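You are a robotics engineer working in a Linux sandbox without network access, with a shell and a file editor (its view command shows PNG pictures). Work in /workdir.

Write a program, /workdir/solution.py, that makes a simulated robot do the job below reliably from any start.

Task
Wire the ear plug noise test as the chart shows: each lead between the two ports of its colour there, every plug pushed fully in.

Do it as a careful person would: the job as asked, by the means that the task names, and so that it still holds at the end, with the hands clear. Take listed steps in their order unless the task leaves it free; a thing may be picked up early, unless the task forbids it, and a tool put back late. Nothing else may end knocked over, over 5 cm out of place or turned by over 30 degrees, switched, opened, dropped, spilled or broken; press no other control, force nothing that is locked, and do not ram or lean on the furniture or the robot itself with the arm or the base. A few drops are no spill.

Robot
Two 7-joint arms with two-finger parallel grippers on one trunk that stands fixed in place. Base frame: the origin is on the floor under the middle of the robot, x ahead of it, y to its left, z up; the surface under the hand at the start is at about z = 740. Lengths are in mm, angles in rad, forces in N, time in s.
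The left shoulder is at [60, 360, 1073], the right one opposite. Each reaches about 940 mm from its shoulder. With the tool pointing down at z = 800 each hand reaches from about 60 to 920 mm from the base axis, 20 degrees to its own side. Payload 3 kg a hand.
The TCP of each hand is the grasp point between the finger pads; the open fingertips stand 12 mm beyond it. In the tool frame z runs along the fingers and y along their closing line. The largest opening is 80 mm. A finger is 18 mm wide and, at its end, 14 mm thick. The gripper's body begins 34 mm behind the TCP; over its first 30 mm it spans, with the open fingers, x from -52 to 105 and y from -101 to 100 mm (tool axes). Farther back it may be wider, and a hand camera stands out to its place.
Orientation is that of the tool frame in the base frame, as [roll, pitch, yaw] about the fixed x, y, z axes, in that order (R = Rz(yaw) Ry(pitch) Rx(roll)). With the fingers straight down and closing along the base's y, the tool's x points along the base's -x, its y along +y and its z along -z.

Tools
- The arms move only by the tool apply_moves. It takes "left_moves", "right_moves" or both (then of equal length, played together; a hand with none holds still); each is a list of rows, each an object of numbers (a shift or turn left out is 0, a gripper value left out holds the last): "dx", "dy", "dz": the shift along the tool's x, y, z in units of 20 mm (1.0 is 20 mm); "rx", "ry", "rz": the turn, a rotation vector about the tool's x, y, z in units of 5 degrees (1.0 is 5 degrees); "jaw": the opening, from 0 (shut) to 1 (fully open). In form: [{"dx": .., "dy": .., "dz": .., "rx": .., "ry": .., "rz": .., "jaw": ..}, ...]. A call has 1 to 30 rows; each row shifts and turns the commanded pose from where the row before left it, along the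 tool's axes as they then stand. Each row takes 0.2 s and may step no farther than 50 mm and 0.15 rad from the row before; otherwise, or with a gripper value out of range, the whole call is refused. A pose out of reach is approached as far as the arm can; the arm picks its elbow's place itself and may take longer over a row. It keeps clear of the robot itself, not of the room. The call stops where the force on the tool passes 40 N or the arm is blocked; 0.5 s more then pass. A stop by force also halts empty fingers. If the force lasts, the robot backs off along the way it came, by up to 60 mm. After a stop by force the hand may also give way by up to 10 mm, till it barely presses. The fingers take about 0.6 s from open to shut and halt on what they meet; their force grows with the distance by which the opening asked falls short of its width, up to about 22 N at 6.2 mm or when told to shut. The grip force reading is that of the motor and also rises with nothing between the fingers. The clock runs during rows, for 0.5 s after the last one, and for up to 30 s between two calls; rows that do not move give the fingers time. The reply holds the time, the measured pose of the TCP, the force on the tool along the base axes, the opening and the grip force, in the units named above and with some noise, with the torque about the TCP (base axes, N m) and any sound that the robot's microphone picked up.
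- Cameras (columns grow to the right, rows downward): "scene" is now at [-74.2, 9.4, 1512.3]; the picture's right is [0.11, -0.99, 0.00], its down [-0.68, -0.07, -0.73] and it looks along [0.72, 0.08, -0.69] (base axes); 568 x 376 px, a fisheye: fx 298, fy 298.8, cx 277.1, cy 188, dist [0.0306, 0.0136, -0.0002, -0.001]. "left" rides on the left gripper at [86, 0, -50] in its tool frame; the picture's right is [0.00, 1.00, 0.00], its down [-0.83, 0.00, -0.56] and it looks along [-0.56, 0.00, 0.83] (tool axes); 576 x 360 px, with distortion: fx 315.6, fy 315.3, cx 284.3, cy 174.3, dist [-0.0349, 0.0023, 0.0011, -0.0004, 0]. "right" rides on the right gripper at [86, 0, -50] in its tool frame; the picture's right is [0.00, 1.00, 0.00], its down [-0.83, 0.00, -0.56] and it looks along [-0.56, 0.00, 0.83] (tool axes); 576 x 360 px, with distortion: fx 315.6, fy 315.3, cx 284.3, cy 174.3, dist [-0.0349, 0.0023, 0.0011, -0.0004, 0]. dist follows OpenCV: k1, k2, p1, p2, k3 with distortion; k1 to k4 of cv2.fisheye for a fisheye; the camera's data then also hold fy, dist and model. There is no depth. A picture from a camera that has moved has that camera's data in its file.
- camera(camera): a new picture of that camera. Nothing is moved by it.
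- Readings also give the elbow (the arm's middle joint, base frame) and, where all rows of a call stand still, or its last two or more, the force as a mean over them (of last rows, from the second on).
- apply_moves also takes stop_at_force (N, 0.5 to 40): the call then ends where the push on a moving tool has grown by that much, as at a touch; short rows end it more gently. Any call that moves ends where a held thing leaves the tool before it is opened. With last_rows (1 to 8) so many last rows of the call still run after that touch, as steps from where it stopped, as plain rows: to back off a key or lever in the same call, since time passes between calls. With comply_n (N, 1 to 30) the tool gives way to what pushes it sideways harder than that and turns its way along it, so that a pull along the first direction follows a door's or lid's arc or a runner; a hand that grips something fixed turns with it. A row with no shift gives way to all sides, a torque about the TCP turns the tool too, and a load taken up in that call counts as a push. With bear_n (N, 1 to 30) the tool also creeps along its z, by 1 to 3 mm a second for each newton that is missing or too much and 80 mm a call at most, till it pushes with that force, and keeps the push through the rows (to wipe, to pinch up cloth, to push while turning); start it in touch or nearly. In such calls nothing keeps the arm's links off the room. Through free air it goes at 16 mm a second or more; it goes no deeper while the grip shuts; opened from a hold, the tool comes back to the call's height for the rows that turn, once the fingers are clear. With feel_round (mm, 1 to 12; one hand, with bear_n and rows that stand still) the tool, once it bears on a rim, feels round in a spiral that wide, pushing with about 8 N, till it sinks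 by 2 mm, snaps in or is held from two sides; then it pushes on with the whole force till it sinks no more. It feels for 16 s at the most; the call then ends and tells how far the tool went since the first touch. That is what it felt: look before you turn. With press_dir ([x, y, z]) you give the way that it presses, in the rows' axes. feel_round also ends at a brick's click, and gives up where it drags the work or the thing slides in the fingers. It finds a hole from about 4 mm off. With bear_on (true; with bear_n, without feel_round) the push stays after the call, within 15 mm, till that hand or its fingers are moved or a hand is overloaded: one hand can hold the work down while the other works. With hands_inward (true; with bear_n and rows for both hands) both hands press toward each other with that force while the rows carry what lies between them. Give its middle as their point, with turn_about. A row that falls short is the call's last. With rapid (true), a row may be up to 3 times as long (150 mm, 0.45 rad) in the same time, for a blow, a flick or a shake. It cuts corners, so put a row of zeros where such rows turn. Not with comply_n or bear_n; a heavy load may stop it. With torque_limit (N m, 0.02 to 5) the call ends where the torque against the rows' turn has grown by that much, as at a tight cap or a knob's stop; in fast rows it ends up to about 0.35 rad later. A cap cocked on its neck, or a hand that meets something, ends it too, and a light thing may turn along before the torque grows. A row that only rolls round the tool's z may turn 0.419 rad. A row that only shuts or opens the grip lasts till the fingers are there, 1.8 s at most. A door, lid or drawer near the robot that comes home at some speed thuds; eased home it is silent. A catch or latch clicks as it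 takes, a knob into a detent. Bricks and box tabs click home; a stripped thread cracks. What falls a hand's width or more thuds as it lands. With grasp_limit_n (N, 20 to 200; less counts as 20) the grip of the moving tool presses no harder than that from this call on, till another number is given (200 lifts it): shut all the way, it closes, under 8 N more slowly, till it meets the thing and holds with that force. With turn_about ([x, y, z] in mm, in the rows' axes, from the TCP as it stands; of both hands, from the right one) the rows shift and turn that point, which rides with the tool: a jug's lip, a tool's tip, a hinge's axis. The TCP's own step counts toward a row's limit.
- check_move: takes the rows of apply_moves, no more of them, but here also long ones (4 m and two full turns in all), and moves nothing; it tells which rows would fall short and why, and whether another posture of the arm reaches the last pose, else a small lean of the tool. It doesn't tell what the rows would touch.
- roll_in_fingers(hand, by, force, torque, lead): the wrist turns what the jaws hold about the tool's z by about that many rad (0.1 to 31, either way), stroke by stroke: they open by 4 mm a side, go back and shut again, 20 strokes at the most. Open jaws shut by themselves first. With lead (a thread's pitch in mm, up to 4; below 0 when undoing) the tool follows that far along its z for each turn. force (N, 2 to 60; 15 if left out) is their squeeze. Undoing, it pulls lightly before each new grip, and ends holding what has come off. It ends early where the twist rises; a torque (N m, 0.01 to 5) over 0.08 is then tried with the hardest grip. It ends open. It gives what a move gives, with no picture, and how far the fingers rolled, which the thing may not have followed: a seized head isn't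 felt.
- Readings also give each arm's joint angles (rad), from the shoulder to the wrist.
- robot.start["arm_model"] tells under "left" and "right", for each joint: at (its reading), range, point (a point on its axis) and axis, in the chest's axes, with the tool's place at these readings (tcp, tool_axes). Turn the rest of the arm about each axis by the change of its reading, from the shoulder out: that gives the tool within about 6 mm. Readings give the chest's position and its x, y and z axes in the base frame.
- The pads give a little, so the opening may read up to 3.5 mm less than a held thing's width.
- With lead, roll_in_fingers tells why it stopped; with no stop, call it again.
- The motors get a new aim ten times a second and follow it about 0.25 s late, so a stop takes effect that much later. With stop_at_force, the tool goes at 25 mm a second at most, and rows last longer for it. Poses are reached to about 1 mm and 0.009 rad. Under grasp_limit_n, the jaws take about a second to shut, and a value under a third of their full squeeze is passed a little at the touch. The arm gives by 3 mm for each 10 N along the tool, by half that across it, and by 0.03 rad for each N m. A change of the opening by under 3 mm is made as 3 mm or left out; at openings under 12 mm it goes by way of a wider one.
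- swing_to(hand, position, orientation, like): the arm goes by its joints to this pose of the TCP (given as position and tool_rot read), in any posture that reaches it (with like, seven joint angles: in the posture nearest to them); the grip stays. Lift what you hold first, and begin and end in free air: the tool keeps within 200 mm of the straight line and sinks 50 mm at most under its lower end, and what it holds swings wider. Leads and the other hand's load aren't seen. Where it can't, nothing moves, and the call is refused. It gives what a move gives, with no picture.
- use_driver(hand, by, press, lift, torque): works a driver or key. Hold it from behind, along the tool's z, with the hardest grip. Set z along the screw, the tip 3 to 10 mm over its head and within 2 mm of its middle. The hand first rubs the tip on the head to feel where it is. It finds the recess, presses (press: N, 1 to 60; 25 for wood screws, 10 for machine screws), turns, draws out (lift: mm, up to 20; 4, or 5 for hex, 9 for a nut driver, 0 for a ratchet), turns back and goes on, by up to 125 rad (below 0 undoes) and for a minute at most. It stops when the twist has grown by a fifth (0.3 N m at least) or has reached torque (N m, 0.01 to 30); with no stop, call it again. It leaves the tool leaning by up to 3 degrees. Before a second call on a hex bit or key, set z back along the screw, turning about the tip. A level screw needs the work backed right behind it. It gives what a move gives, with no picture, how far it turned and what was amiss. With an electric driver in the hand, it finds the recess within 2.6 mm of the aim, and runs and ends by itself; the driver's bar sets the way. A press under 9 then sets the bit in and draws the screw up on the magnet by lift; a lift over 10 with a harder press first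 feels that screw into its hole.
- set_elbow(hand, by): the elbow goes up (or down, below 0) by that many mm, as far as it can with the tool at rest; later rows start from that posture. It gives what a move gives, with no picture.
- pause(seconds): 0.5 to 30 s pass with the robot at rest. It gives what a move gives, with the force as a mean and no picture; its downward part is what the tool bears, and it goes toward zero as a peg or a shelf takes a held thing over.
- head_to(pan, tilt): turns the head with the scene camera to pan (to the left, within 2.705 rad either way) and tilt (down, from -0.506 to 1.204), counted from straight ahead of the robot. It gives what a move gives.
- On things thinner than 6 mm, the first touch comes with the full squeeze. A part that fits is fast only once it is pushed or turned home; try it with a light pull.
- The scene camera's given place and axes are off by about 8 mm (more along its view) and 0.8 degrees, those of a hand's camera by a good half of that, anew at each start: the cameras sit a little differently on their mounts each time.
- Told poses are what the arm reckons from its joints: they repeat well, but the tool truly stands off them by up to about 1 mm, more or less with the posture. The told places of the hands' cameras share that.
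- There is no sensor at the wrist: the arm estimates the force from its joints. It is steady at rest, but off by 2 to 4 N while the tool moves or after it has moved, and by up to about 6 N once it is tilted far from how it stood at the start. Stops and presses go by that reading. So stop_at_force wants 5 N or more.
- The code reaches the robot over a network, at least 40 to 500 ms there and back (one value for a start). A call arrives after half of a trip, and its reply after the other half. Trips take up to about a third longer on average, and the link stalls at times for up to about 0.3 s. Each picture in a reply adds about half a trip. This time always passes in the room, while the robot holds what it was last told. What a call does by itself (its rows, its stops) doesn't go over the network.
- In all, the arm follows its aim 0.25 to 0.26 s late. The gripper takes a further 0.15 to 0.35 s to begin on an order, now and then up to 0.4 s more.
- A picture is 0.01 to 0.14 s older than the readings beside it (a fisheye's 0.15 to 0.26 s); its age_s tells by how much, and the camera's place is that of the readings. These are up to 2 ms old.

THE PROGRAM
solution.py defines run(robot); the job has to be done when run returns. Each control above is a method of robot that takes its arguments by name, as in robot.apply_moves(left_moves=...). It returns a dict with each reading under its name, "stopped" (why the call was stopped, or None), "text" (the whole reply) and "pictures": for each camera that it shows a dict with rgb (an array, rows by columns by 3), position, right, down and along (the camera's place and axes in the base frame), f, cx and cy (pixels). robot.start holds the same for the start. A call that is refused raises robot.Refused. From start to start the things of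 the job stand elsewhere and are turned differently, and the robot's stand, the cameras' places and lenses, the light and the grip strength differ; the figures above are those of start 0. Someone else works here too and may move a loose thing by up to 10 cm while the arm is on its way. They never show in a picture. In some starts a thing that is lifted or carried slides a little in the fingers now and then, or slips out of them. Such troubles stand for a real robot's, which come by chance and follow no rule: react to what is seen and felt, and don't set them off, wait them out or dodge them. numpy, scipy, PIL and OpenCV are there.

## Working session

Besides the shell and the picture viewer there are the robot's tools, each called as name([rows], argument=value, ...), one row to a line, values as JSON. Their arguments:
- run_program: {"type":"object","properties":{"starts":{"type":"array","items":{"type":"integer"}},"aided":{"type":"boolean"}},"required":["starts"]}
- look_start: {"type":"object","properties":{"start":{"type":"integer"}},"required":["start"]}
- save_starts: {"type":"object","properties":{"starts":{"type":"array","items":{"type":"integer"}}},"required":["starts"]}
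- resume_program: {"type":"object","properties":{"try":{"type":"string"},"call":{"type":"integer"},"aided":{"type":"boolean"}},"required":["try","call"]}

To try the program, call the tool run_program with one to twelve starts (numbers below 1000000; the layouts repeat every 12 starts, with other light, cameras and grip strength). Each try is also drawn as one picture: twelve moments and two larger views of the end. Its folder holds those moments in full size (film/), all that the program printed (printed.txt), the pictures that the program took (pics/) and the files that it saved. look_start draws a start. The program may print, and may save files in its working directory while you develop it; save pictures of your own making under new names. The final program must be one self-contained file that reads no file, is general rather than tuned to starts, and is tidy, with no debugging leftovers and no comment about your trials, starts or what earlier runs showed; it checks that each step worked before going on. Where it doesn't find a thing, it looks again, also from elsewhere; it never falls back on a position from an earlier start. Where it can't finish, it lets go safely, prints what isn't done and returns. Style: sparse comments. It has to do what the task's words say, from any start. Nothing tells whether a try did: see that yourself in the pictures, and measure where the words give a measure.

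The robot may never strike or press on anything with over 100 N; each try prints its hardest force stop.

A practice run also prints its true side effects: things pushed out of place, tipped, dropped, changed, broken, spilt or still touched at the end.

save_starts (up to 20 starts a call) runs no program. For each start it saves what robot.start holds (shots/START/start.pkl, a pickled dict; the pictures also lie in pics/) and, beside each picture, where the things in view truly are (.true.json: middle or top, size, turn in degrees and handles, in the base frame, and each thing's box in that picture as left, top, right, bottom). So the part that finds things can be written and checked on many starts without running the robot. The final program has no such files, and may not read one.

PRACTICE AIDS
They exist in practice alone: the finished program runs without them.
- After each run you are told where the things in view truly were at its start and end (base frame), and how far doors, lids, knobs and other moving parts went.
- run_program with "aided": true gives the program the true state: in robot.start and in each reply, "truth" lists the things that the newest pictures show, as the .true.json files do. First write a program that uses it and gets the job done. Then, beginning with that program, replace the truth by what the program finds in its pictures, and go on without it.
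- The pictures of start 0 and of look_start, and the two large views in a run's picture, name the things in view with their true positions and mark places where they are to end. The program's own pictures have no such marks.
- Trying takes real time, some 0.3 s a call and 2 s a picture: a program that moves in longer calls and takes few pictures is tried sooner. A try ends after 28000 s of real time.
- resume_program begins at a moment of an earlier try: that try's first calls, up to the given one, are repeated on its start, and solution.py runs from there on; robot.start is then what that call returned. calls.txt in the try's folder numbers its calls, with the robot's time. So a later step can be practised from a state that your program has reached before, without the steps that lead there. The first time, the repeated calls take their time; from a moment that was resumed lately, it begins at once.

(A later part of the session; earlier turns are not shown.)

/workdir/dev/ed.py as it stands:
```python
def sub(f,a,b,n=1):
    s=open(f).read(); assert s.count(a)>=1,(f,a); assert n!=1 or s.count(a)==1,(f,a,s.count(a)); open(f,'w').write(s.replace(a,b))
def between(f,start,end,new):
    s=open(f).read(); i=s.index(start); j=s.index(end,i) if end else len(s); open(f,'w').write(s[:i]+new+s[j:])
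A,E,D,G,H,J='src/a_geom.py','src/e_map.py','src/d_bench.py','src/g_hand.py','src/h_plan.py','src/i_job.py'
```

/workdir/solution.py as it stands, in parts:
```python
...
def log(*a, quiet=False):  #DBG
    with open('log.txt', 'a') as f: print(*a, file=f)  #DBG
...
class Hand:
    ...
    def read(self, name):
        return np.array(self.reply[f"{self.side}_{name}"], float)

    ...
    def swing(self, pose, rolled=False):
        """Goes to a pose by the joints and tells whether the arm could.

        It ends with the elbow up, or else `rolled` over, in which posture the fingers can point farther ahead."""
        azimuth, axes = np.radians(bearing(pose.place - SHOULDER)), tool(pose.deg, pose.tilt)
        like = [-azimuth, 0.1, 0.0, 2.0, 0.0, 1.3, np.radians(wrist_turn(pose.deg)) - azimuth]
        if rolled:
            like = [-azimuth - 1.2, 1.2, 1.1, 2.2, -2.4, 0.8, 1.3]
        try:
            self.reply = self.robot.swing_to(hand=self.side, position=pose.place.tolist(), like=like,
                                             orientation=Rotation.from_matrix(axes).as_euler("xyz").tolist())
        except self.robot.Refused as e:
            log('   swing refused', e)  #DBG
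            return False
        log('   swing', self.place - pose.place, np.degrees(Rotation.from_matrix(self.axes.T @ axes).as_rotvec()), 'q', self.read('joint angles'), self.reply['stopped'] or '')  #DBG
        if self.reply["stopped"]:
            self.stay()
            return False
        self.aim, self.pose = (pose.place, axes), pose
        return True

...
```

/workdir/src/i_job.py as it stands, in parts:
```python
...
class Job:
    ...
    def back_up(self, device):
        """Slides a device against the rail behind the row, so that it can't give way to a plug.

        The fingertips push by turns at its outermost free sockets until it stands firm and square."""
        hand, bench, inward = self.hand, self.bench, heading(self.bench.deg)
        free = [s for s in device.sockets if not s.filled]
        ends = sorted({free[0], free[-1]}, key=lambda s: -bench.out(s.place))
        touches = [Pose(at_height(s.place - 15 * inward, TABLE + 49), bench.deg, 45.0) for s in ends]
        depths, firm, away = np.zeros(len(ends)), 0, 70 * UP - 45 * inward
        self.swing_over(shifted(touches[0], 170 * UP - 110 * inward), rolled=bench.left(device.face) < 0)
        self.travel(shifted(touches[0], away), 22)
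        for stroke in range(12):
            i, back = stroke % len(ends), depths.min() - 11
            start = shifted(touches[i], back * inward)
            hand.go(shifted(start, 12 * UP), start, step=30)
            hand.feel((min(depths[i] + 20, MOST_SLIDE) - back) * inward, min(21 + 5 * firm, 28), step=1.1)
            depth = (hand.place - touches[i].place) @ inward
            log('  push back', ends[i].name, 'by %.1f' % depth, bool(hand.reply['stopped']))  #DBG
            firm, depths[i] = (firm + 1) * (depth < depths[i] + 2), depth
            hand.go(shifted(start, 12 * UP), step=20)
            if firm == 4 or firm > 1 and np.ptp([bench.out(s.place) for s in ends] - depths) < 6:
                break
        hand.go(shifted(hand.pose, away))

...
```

```bash
cd /workdir; sed -n 70,112p runs/044_start139/log.txt | grep -v "play [0-9] {}" | cut -c1-200; for r in runs/041_start122 runs/041_start125 runs/037_start111 runs/037_start113; do echo $r; grep "push back\|^  test ears \[\|^  level meter \[" $r/log.txt | tr -s ' ' | tr '\n' ';' | sed 's/push back//g'; echo; done
```

```text
   play 29 {'stop_at_force': 21} [807.8 153.4 789.4] F [-2.4  2.2  1.1] op 22.3 q [-0.1  1.   0.5  1.5  0.9  0.  -1.7]  stopped in row 13 (left hand): TOUCH; the commanded pose now lies on the row's l
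  push back test ears LEFT by -2.0 True
   play 31 {'stop_at_force': np.int64(26)} [780.9  96.7 790.1] F [-3.1  3.4  4.5] op 22.1 q [-0.1  1.1  0.6  1.5  1.  -0.1 -1.6]  stopped in row 28 (left hand): TOUCH; the commanded pose now lies on t
  push back test ears RIGHT by 11.6 True
   play 29 {'stop_at_force': np.int64(21)} [819.1 143.5 789.8] F [-2.9  1.9  3.9] op 22.1 q [-0.1  1.1  0.5  1.5  0.9  0.  -1.6]  stopped in row 28 (left hand): TOUCH; the commanded pose now lies on t
  push back test ears LEFT by 13.0 True
   play 29 {'stop_at_force': np.int64(21)} [782.   95.5 789.3] F [-3.5  2.7  3.3] op 22.1 q [-0.1  1.1  0.6  1.6  0.9 -0.1 -1.6]  stopped in row 18 (left hand): TOUCH; the commanded pose now lies on t
  push back test ears RIGHT by 13.2 True
   play 29 {'stop_at_force': np.int64(26)} [819.4 141.7 789.1] F [-0.3 -0.2  1.1] op 22.3 q [-0.1  1.1  0.5  1.5  0.8  0.  -1.5]  stopped in row 15 (left hand): TOUCH; the commanded pose now lies on t
  push back test ears LEFT by 14.4 True
   swing [-0.2 -0.7 -0.1] [-0.1  0.1  0.2] q [-0.7  1.   1.5  2.4 -2.1  0.7  1.4] 
   play 29 {'stop_at_force': 21} [ 526.9 -152.2  787.9] F [-7.1  9.3  1.6] op 22.1 q [-0.2  1.4  1.1  1.8 -2.4  0.7  1.4]  
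  push back battery pack POWER by 17.6 False
   play 29 {'stop_at_force': np.int64(21)} [ 526.8 -151.9  789. ] F [-1.7  3.5  1.7] op 22.3 q [-0.2  1.3  1.1  1.8 -2.4  0.7  1.4]  stopped in row 18 (left hand): TOUCH; the commanded pose now lies o
  push back battery pack POWER by 17.3 True
   play 29 {'stop_at_force': np.int64(26)} [ 527.3 -151.6  789.3] F [-1.3  1.3  0.3] op 22.3 q [-0.2  1.3  1.1  1.8 -2.4  0.7  1.4]  stopped in row 19 (left hand): TOUCH; the commanded pose now lies o
  push back battery pack POWER by 17.5 True
   swing [ 0.1 -0.   0.2] [0.  0.1 0.1] q [ 0.8  0.1 -0.   2.   0.   1.2 -0. ] 
  picture 13 left
   swing [-0.8 -1.1 -0.3] [0.  0.  0.1] q [ 0.5  0.3 -0.2  1.8 -0.   1.2 -0.4] 
  picture 14 left
runs/041_start122
 level meter [657.5 47.9 780.4] -44.0; test ears [814.5 182.1 780.5] -40.1;  speaker INPUT by 17.0 False;  speaker INPUT by 17.6 True;  speaker INPUT by 17.9 True;  level meter TONE by 13.2 True;  level meter POWER by 11.5 True;  level meter TONE by 14.3 True;  level meter POWER by 11.8 True;  test ears LEFT by -0.6 True;  test ears RIGHT by 0.6 True;  battery pack POWER by 11.5 True;  battery pack POWER by 14.4 True;  battery pack POWER by 20.6 True;  battery pack POWER by 20.1 True;  battery pack POWER by 20.1 True; level meter [667.1 40.2 780.6] -45.1; test ears [817.8 182.3 780.4] -41.2; level meter [667.1 40. 780.3] -45.0;
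runs/041_start125
 level meter [600.9 42.6 780.4] -45.0; test ears [741.4 189.2 780.5] -48.8;  speaker INPUT by 3.9 True;  speaker INPUT by 3.9 True;  speaker INPUT by 3.9 True;  level meter TONE by -0.2 True;  level meter POWER by 0.1 True;  test ears RIGHT by -1.2 True;  test ears LEFT by 3.4 True;  test ears RIGHT by 2.4 True;  test ears LEFT by 5.0 True;  test ears RIGHT by 8.7 True;  test ears LEFT by 9.7 True;  test ears RIGHT by 10.3 True;  test ears LEFT by 10.7 True;  battery pack POWER by 12.4 True;  battery pack POWER by 12.5 True;  battery pack POWER by 12.5 True; level meter [601.8 41.7 780.5] -45.0; test ears [749.3 179.3 780.5] -47.4;
runs/037_start111
 test ears [778.7 148.5 780.8] -48.7; level meter [632.1 16. 780.3] -50.1;  speaker INPUT by 5.1 True;  speaker INPUT by 9.6 True;  speaker INPUT by 9.4 True;  speaker INPUT by 9.8 True;  level meter POWER by 1.7 True;  level meter TONE by -0.3 True;  test ears RIGHT by -0.1 True;  test ears LEFT by 4.1 True;  test ears RIGHT by 2.9 True;  test ears LEFT by 3.7 True;  test ears RIGHT by 10.9 True;  test ears LEFT by 7.2 True;  test ears RIGHT by 10.9 True;  test ears LEFT by 7.4 True;  battery pack POWER by -2.3 True;  battery pack POWER by -2.0 True; test ears [778.8 137.4 780.7] -45.0; level meter [629.5 12. 780.4] -48.9; level meter [631.6 2.8 780. ] -44.8;
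runs/037_start113
 test ears [739.6 186.8 780.5] -48.6; level meter [599. 40.3 780.5] -44.7;  speaker INPUT by 3.4 True;  speaker INPUT by 3.5 True;  speaker INPUT by 3.5 True;  level meter TONE by 0.6 True;  level meter POWER by 0.2 True;  test ears RIGHT by -0.2 True;  test ears LEFT by 8.3 True;  test ears RIGHT by 7.4 True;  test ears LEFT by 8.8 True;  test ears RIGHT by 9.3 True;  battery pack POWER by 6.7 True;  battery pack POWER by 12.7 True;  battery pack POWER by 12.4 True;  battery pack POWER by 12.7 True; test ears [745.9 178.2 780.3] -49.9; level meter [599.3 39.7 780.4] -45.4;
```

```bash
cd /workdir; sed -i 's/for s in ends\] - depths) < 6:/for s in ends] - depths) < 3.5:/' src/i_job.py; cat dev/build.py; python3 dev/build.py final; cp solution.py /tmp/final.py; sed -n 1,330p /tmp/final.py
```

```text
import glob,sys,re,pickle
import numpy as np
src=''.join(open(f).read() for f in sorted(glob.glob('/workdir/src/*.py')))
if 'final' in sys.argv: src=''.join(l for l in src.splitlines(True) if '#DBG' not in l)
if 'resume' in sys.argv:
    run,n=sys.argv[2],int(sys.argv[3]); r=glob.glob('/workdir/runs/%s*'%run)[0]
    st=pickle.load(open(glob.glob(r+'/map%02d*.pkl'%n)[0],'rb'))
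    mount=st.get('mount'); mount=eval(re.findall(r'mount (\[.*\])',open(r+'/log.txt').read())[-1]) if mount is None else mount.tolist()
    fs=[f for f in sorted(glob.glob(r+'/pics/*.png'),key=lambda f:int(f.split('/')[-1].split('_')[0])) if not f.split('/')[-1].startswith('000')]
    print('resume',r.split('/')[-1],'at call',fs[st['views'][2]-1].split('/')[-1])
    src=src.replace('            self.prepare()\n','            restore(self)\n')+'''
def restore(job):
    job.mount[:] = %r; b = job.bench = Bench(np.array(%r), %r); job.hand.stay()
    for d, (f, deg) in zip(b.devices, %r): d.face, d.deg = np.array(f), deg
    for s, (c, f, h) in zip(b.sockets, %r): s.colour, s.filled, s.home = c, f, h
    b.limits = tuple(np.array(x) for x in %r)
'''%(mount,st['middle'].tolist(),float(st['deg']),[(f.tolist(),float(d)) for f,d in st['devices']],[(c,bool(f),bool(h)) for c,f,h in st['sockets']],[x.tolist() for x in st['limits']])
if 'resume' in sys.argv and len(sys.argv)>4: src=src.replace('ROUNDS = 40','ROUNDS = '+sys.argv[4])
compile(src,'solution.py','exec')
open('/workdir/solution.py','w').write(src); print(len(src.splitlines()),'lines')
1834 lines
"""Wire the ear plug noise test: four leads, eight plugs, as the chart shows."""
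from collections import Counter, defaultdict, namedtuple
from contextlib import suppress
from copy import copy, deepcopy
from itertools import product

import cv2
import numpy as np
from scipy import ndimage
from scipy.optimize import least_squares
from scipy.spatial.distance import pdist
from scipy.spatial.transform import Rotation

UP = np.array([0.0, 0.0, 1.0])
TABLE = 740.0
SOCKET_HEIGHT = 40.5
RING = 10.0
BODY = 30.0
RELIEF = 10.0
CABLE_RADIUS = 2.2
CABLE_LENGTH = 390.0

Kind = namedtuple("Kind", "radius pin")
JACK, MINI, POWER = Kind(7.5, 30.0), Kind(6.0, 14.0), Kind(6.0, 10.0)

# Name, width, depth, height and sockets (name, place to the left of the middle, plug), from left to right.
DEVICES = (
    ("speaker", 90, 100, 153, (("INPUT", 0, MINI),)),
    ("test ears", 130, 100, 94, (("LEFT", 30, JACK), ("RIGHT", -30, JACK))),
    ("level meter", 220, 108, 118, (("TONE", 78, MINI), ("LEFT", 26, JACK), ("RIGHT", -26, JACK), ("POWER", -78, POWER))),
    ("battery pack", 90, 110, 88, (("POWER", 0, POWER),)),
)

# Hue, hue tolerance (degrees) and full strength in log chroma.
PIGMENTS = {"red": (35, 18, 1.3), "yellow": (84, 11, 1.6), "green": (172, 28, 0.62), "blue": (243, 22, 1.1)}


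class Setback(Exception):
    """A step did not work; the job goes on from a new look."""


def heading(deg):
    a = np.radians(deg)
    return np.stack([np.cos(a), np.sin(a), np.zeros_like(a)], -1)


def bearing(v):
    return float(np.degrees(np.arctan2(v[1], v[0])))


def wrap(deg):
    return (deg + 180.0) % 360.0 - 180.0


def at_height(p, z):
    return np.array([p[0], p[1], z], float)


def tool(deg, tilt):
    """Tool axes with the fingers leaning by `tilt` toward the bearing `deg`, the camera trailing."""
    angles = np.stack(np.broadcast_arrays(deg, np.negative(tilt)), -1)
    return Rotation.from_euler("ZY", angles, degrees=True).as_matrix() @ np.diag([-1.0, 1.0, -1.0])


def chroma(rgb):
    """Colour without brightness, taking the lighter half of the picture as grey."""
    r, g, b = np.moveaxis(np.log(cv2.GaussianBlur(rgb, (0, 0), 0.7) + 4), -1, 0)
    c = np.dstack([0.866 * (r - g), (r + g) / 2 - b])
    return c - np.median(c[g >= np.median(g)], 0)


def stand_out(c, width):
    """Chroma less that of the surroundings, so that only narrow things keep theirs."""
    coded = np.clip(c * 100 + 128, 0, 255).astype(np.uint8)
    return c - (np.dstack([cv2.medianBlur(coded[..., i].copy(), width) for i in (0, 1)]) - 127.5) / 100


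def tint(c, colour):
    """How strongly the chroma `c` shows a colour: about 1 on it, 0.3 at its edge."""
    hue, tolerance, full = PIGMENTS[colour]
    off = np.abs(wrap(np.degrees(np.arctan2(c[..., 1], c[..., 0])) - hue))
    return (np.hypot(c[..., 0], c[..., 1]) / full * np.clip(3 - 2 * off / tolerance, 0, 1)).astype(np.float32)


class View:
    """A picture with its camera; `mount` is the shared correction of the camera's told place."""

    def __init__(self, pic, mount):
        self.pic, self.mount = pic, mount
        self.rgb = np.asarray(pic["rgb"], np.float32)
        self.log = np.log(cv2.GaussianBlur(self.rgb.mean(2), (0, 0), 0.6) + 8)
        self.chroma = chroma(self.rgb)
        self.told = np.array(pic["position"], float)
        self.told_axes = Rotation.from_matrix(np.column_stack([pic["right"], pic["down"], pic["along"]])).as_matrix()
        self.dist = np.array(pic["dist"], float)
        self.fisheye = pic["model"] == "fisheye"
        self.K = np.array([[pic["f"], 0, pic["cx"]], [0, pic["fy"], pic["cy"]], [0, 0, 1]], float)

    @property
    def eye(self):
        return self.told + self.told_axes @ self.mount[:3]

    @property
    def axes(self):
        return self.told_axes @ Rotation.from_rotvec(self.mount[3:]).as_matrix()

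    def project(self, points):
        q = (np.asarray(points, float) - self.eye) @ self.axes
        x, y, z, k = q[..., 0], q[..., 1], q[..., 2], self.dist
        if self.fisheye:
            r = np.maximum(np.hypot(x, y), 1e-9)
            t = np.arctan2(r, z)
            s = t * (1 + t**2 * (k[0] + t**2 * (k[1] + t**2 * (k[2] + t**2 * k[3])))) / r
            a, b = x * s, y * s
        else:
            z = np.maximum(z, 0.3 * np.hypot(x, y) + 1e-3)
            x, y = x / z, y / z
            r2 = np.minimum(x * x + y * y, 3.0)
            s = 1 + r2 * (k[0] + r2 * (k[1] + r2 * k[4]))
            a = x * s + 2 * k[2] * x * y + k[3] * (r2 + 2 * x * x)
            b = y * s + k[2] * (r2 + 2 * y * y) + 2 * k[3] * x * y
        return np.stack([self.K[0, 0] * a + self.K[0, 2], self.K[1, 1] * b + self.K[1, 2]], -1)

    def rays(self, pixels):
        undistort = cv2.fisheye.undistortPoints if self.fisheye else cv2.undistortPoints
        xy = undistort(np.asarray(pixels, float).reshape(-1, 1, 2), self.K, self.dist)[:, 0]
        d = np.column_stack([xy, np.ones(len(xy))]) @ self.axes.T
        return d / np.linalg.norm(d, axis=1, keepdims=True)

    def on_plane(self, pixels, point, normal):
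        d = self.rays(pixels)
        return self.eye + d * ((point - self.eye) @ normal / (d @ normal))[:, None]

    def shows(self, points, margin=4):
        """True where points fall in the picture, clear of the band that the fingers may cover."""
        u, v = np.moveaxis(self.project(points), -1, 0)
        h, w = self.log.shape
        return (u > margin) & (u < w - margin) & (v > margin) & (v < (h if self.fisheye else 0.77 * h) - margin)

    def sample(self, image, points):
        return lookup(image, self.project(points))


def lookup(image, pixels):
    flat = np.asarray(pixels, np.float32).reshape(-1, 2)
    padded = np.zeros((-(-len(flat) // 1024) * 1024, 2), np.float32)
    padded[:len(flat)] = flat
    out = cv2.remap(image, padded.reshape(-1, 1024, 2), None, cv2.INTER_LINEAR, borderMode=cv2.BORDER_REPLICATE)
    return out.reshape((-1,) + image.shape[2:])[:len(flat)].reshape(pixels.shape[:-1] + image.shape[2:])


def lattice(origin, ex, xs, ey, ys):
    return origin + np.asarray(xs)[None, :, None] * ex + np.asarray(ys)[:, None, None] * ey


def ring_score(view, centres, deg):
    """How much each point looks like the middle of a socket on an upright face (about 1 at best)."""
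    mid = view.project(centres)
    side, up = view.project(centres + heading(deg + 90)) - mid, view.project(centres + UP) - mid
    total = 0
    for t in np.arange(20) * np.pi / 10:
        spoke = side * np.cos(t) + up * np.sin(t)
        core, small, wide, gap, rim = (lookup(view.log, mid + r * spoke) for r in (0.5, 2.6, 3.9, 7.4, RING))
        total = total + 1.2 * np.tanh((rim - gap) / 0.1) + 0.8 * np.tanh((np.maximum(small, wide) - np.maximum(gap, core)) / 0.1)
    return total / 40


def ring_centre(view, centre, deg):
    """The pixel about which the socket near `centre` is most nearly round, and how round that is."""
    t = np.arange(60) * np.pi / 30
    spokes = np.cos(t)[:, None] * heading(deg + 90) + np.sin(t)[:, None] * UP
    radii = np.arange(1.0, 12.6, 0.25)
    for _ in range(8):
        points = centre + spokes[:, None] * radii[:, None]
        polar = view.sample(view.log, points)
        polar = polar - ndimage.gaussian_filter1d(polar, 6, axis=1, mode="nearest")
        profile = np.median(polar, 0)
        slope = np.gradient(profile, radii)
        likeness = polar @ profile / (np.linalg.norm(polar, axis=1) * np.linalg.norm(profile) + 1e-9)
        shift = -(polar @ slope) / (np.maximum(polar @ profile / (profile @ profile + 1e-9), 0.5) * (slope @ slope) + 1e-9)
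        weight = np.clip(likeness - 0.3, 0.01, 1) * view.shows(points[:, -1], 0)
        design = np.column_stack([np.cos(t), np.sin(t), np.ones(len(t))])
        fit = np.zeros(3)
        for _ in range(3):
            w = weight / np.sqrt(1 + ((shift - design @ fit) / 0.4) ** 2)
            fit = np.linalg.lstsq(design * w[:, None], shift * w, rcond=None)[0]
        centre = centre + np.clip(fit[0], -1, 1) * heading(deg + 90) + np.clip(fit[1], -1, 1) * UP
    return view.project(centre), float(np.percentile(likeness, 45))


def find_rings(view, origin, deg, across, deep, z):
    """Pixels of the sockets in a picture, searched for at height z round `origin`."""
    points = lattice(at_height(origin, z), heading(deg + 90), np.arange(-across, across, 0.9),
                     heading(deg), np.arange(-deep, deep, 1.5))
    seen = view.shows(points, 14) & ((points - view.eye) @ heading(deg) > 60)
    if not seen.any():
        return []
    score = np.zeros(seen.shape)
    score[seen] = ring_score(view, points[seen], deg)
    peaks = (score == ndimage.maximum_filter(score, 25)) & (score > 0.4)
    return [ring_centre(view, p, deg) + (s,) for p, s in zip(points[peaks], score[peaks])]



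def peaks(image, spacing, least):
    """Rows and columns of the local maxima, strongest first."""
    rows, cols = np.nonzero((image == ndimage.maximum_filter(image, spacing)) & (image > least))
    order = np.argsort(-image[rows, cols])
    return rows[order], cols[order]


def rough_layout(view):
    """Middle of the leads and the bearing across them, away from the robot, from a head picture."""
    points = lattice(UP * (TABLE + 6), heading(0), np.arange(150, 1100, 2.0), heading(90), np.arange(-900, 900, 2.0))
    c = cv2.GaussianBlur(view.sample(view.chroma, points), (0, 0), 2.0)
    narrow, pairs = stand_out(c, 21), []
    for colour in PIGMENTS:
        strength = np.minimum(tint(narrow, colour), tint(c, colour)) * view.shows(points)
        rows, cols = peaks(strength, 15, 0.12)
        spots = list(zip(points[rows[:4], cols[:4]], strength[rows[:4], cols[:4]]))
        ends = [(min(sa, sb), a, b) for i, (a, sa) in enumerate(spots) for b, sb in spots[:i]
                if 250 < np.linalg.norm(a - b) < 520]
        if ends:
            pairs.append(max(ends, key=lambda e: e[0])[1:])
    if len(pairs) < 2:
        return None
    pairs = np.array(pairs)
    middles, spans = pairs.mean(1), pairs[:, 0] - pairs[:, 1]
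    spans /= np.linalg.norm(spans, axis=1, keepdims=True)
    alike = (np.abs(spans @ spans.T) > 0.8) & (np.linalg.norm(middles[:, None] - middles, axis=2) < 230)
    group = alike[alike.sum(1).argmax()]
    if group.sum() < 2:
        return None
    middle, across = middles[group].mean(0), np.linalg.svd(spans[group, :2])[2][1]
    return at_height(middle, TABLE), bearing(across * np.sign(across @ middle[:2]))


def sighted(sightings):
    """The places of sockets, each from a single (view, pixel) sighting."""
    return np.array([view.on_plane(pixel, UP * (TABLE + SOCKET_HEIGHT), UP)[0] for view, pixel in sightings]).reshape(-1, 3)


def level(sightings, mount):
    """Shifts the camera's `mount` up or down until the sightings of each socket fall together."""
    def bunching(height):
        mount[1] = height
        return np.exp(-(pdist(sighted(sightings)) / 9) ** 2).sum()

    mount[1] = max(mount[1] + np.arange(-18, 19, 1.5), key=bunching)


def gather(sightings):
    """Groups sightings by socket; gives each group with its place."""
    groups = []
    for (view, pixel), place in zip(sightings, sighted(sightings)):
        gaps = [np.linalg.norm(np.mean(g[1], 0) - place) for g in groups]
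        if not gaps or min(gaps) > 25:
            groups.append(([], []))
            gaps.append(0)
        seen, places = groups[int(np.argmin(gaps))]
        seen.append((view, pixel))
        places.append(place)
    return [(seen, np.mean(places, 0)) for seen, places in groups if len(seen) > 1]


def adjust(groups, mount=None):
    """Places of the sockets that best explain the sightings; refines the camera's `mount` too, if given."""
    free = 0 if mount is None else 6

    def errors(x):
        if free:
            mount[:] = x[:6]
        places = x[free:].reshape(-1, 3)
        pixels = [view.project(place) - pixel for (seen, _), place in zip(groups, places) for view, pixel in seen]
        priors = [(places[:, 2] - TABLE - SOCKET_HEIGHT) / 1.5, x[:free] / np.repeat([12, 0.02], 3)[:free]]
        return np.concatenate(pixels + priors)

    start = np.concatenate(([mount] if free else []) + [place for _, place in groups])
    best = least_squares(errors, start, loss="soft_l1", f_scale=0.6, x_scale="jac").x
    errors(best)
    return best[free:].reshape(-1, 3)


def face_bearing(views, middle, width, guess):
    """The bearing into a device's face at which its print agrees best between the views."""
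    views = [v for v in views if v.shows(middle, 20)]
    xs, zs = np.arange(4 - width / 2, width / 2 - 4, 0.6), np.arange(-35, 30, 0.6)

    def agreement(deg):
        points = lattice(middle, heading(deg + 90), xs, UP, zs)
        prints = []
        for view in views:
            patch = view.sample(view.log, points)
            patch = cv2.GaussianBlur(patch, (0, 0), 1.0) - cv2.GaussianBlur(patch, (0, 0), 3.5)
            patch = np.tanh(patch / 0.06) * view.shows(points)
            prints.append(patch.ravel() / (np.linalg.norm(patch) + 1e-9))
        return np.sum(np.sum(prints, 0) ** 2)

    for step in (3.0, 0.5):
        tries = guess + step * np.arange(-7, 8)
        guess = tries[np.argmax([agreement(deg) for deg in tries])]
    return guess


class Socket:
    def __init__(self, device, name, offset, kind):
        self.device, self.offset, self.kind = device, offset, kind
        self.name = f"{device.name} {name}"
        self.colour, self.filled, self.home = None, False, False
        self.plug_off, self.snapped = np.zeros(3), False

    @property
    def place(self):
        return self.device.face + self.offset * heading(self.device.deg + 90)

    def out(self, mm):
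        return self.place - mm * heading(self.device.deg)


class Device:
    def __init__(self, name, width, depth, height, sockets):
        self.name, self.width, self.depth, self.height = name, width, depth, height
        self.sockets = [Socket(self, *s) for s in sockets]
        self.face, self.deg = None, None

    @property
    def block(self):
        return Block(self.face, self.deg, self.width, self.depth, TABLE, TABLE + self.height)
```

```bash
cd /workdir; python3 - <<'E'
exec(open('dev/ed.py').read())
sub(G,"except self.robot.Refused as e:\n            log('   swing refused', e)  #DBG","except self.robot.Refused:\n            log('   swing refused')  #DBG")
sub('dev/build.py',"if 'resume' in sys.argv:\n","src=re.sub(r'\\n{4,}','\\n\\n\\n',src).rstrip()+'\\n'\nif 'resume' in sys.argv:\n")
E
python3 dev/build.py final; cat > dev/lint.py <<'E'
import ast,re,collections
s=open('/workdir/solution.py').read(); t=ast.parse(s)
words=collections.Counter(re.findall(r'[A-Za-z_]\w*',s))
for n in ast.walk(t):
    if isinstance(n,(ast.FunctionDef,ast.ClassDef)) and words[n.name]<2 and not n.name.startswith('__'): print('unused def',n.name)
    if isinstance(n,ast.alias) and words[(n.asname or n.name)]<2: print('unused import',n.name)
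    if isinstance(n,ast.Attribute) and isinstance(n.ctx,ast.Store) and words[n.attr]<2: print('unused attr',n.attr)
    if isinstance(n,ast.FunctionDef):
        st={m.id for m in ast.walk(n) if isinstance(m,ast.Name) and isinstance(m.ctx,ast.Store)}|{a.arg for a in n.args.args}
        ld={m.id for m in ast.walk(n) if isinstance(m,ast.Name) and isinstance(m.ctx,ast.Load)}
        if st-ld-{'_','self'}: print('unused local',n.name,st-ld-{'_','self'})
for n in t.body:
    if isinstance(n,ast.Assign):
        for m in ast.walk(n.targets[0]):
            if isinstance(m,ast.Name) and words[m.id]<2: print('unused const',m.id)
import builtins
defined={m.id for m in ast.walk(t) if isinstance(m,ast.Name) and isinstance(m.ctx,ast.Store)}|{n.name for n in ast.walk(t) if isinstance(n,(ast.FunctionDef,ast.ClassDef))}|{a.arg for a in ast.walk(t) if isinstance(a,ast.arg)}|{(n.asname or n.name) for n in ast.walk(t) if isinstance(n,ast.alias)}|set(dir(builtins))|{h.name for h in ast.walk(t) if isinstance(h,ast.ExceptHandler)}
print('undefined',{m.id for m in ast.walk(t) if isinstance(m,ast.Name)}-defined)
for i,l in enumerate(s.splitlines(),1):
    if len(l)>135: print('long',i,len(l))
E
python3 dev/lint.py; grep -n "\blog(" solution.py | head; python3 dev/build.py; cp -r src old/src_045
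```

```text
1833 lines
undefined set()
long 446 139
long 1151 136
67:    r, g, b = np.moveaxis(np.log(cv2.GaussianBlur(rgb, (0, 0), 0.7) + 4), -1, 0)
91:        self.log = np.log(cv2.GaussianBlur(self.rgb.mean(2), (0, 0), 0.6) + 8)
1887 lines
```

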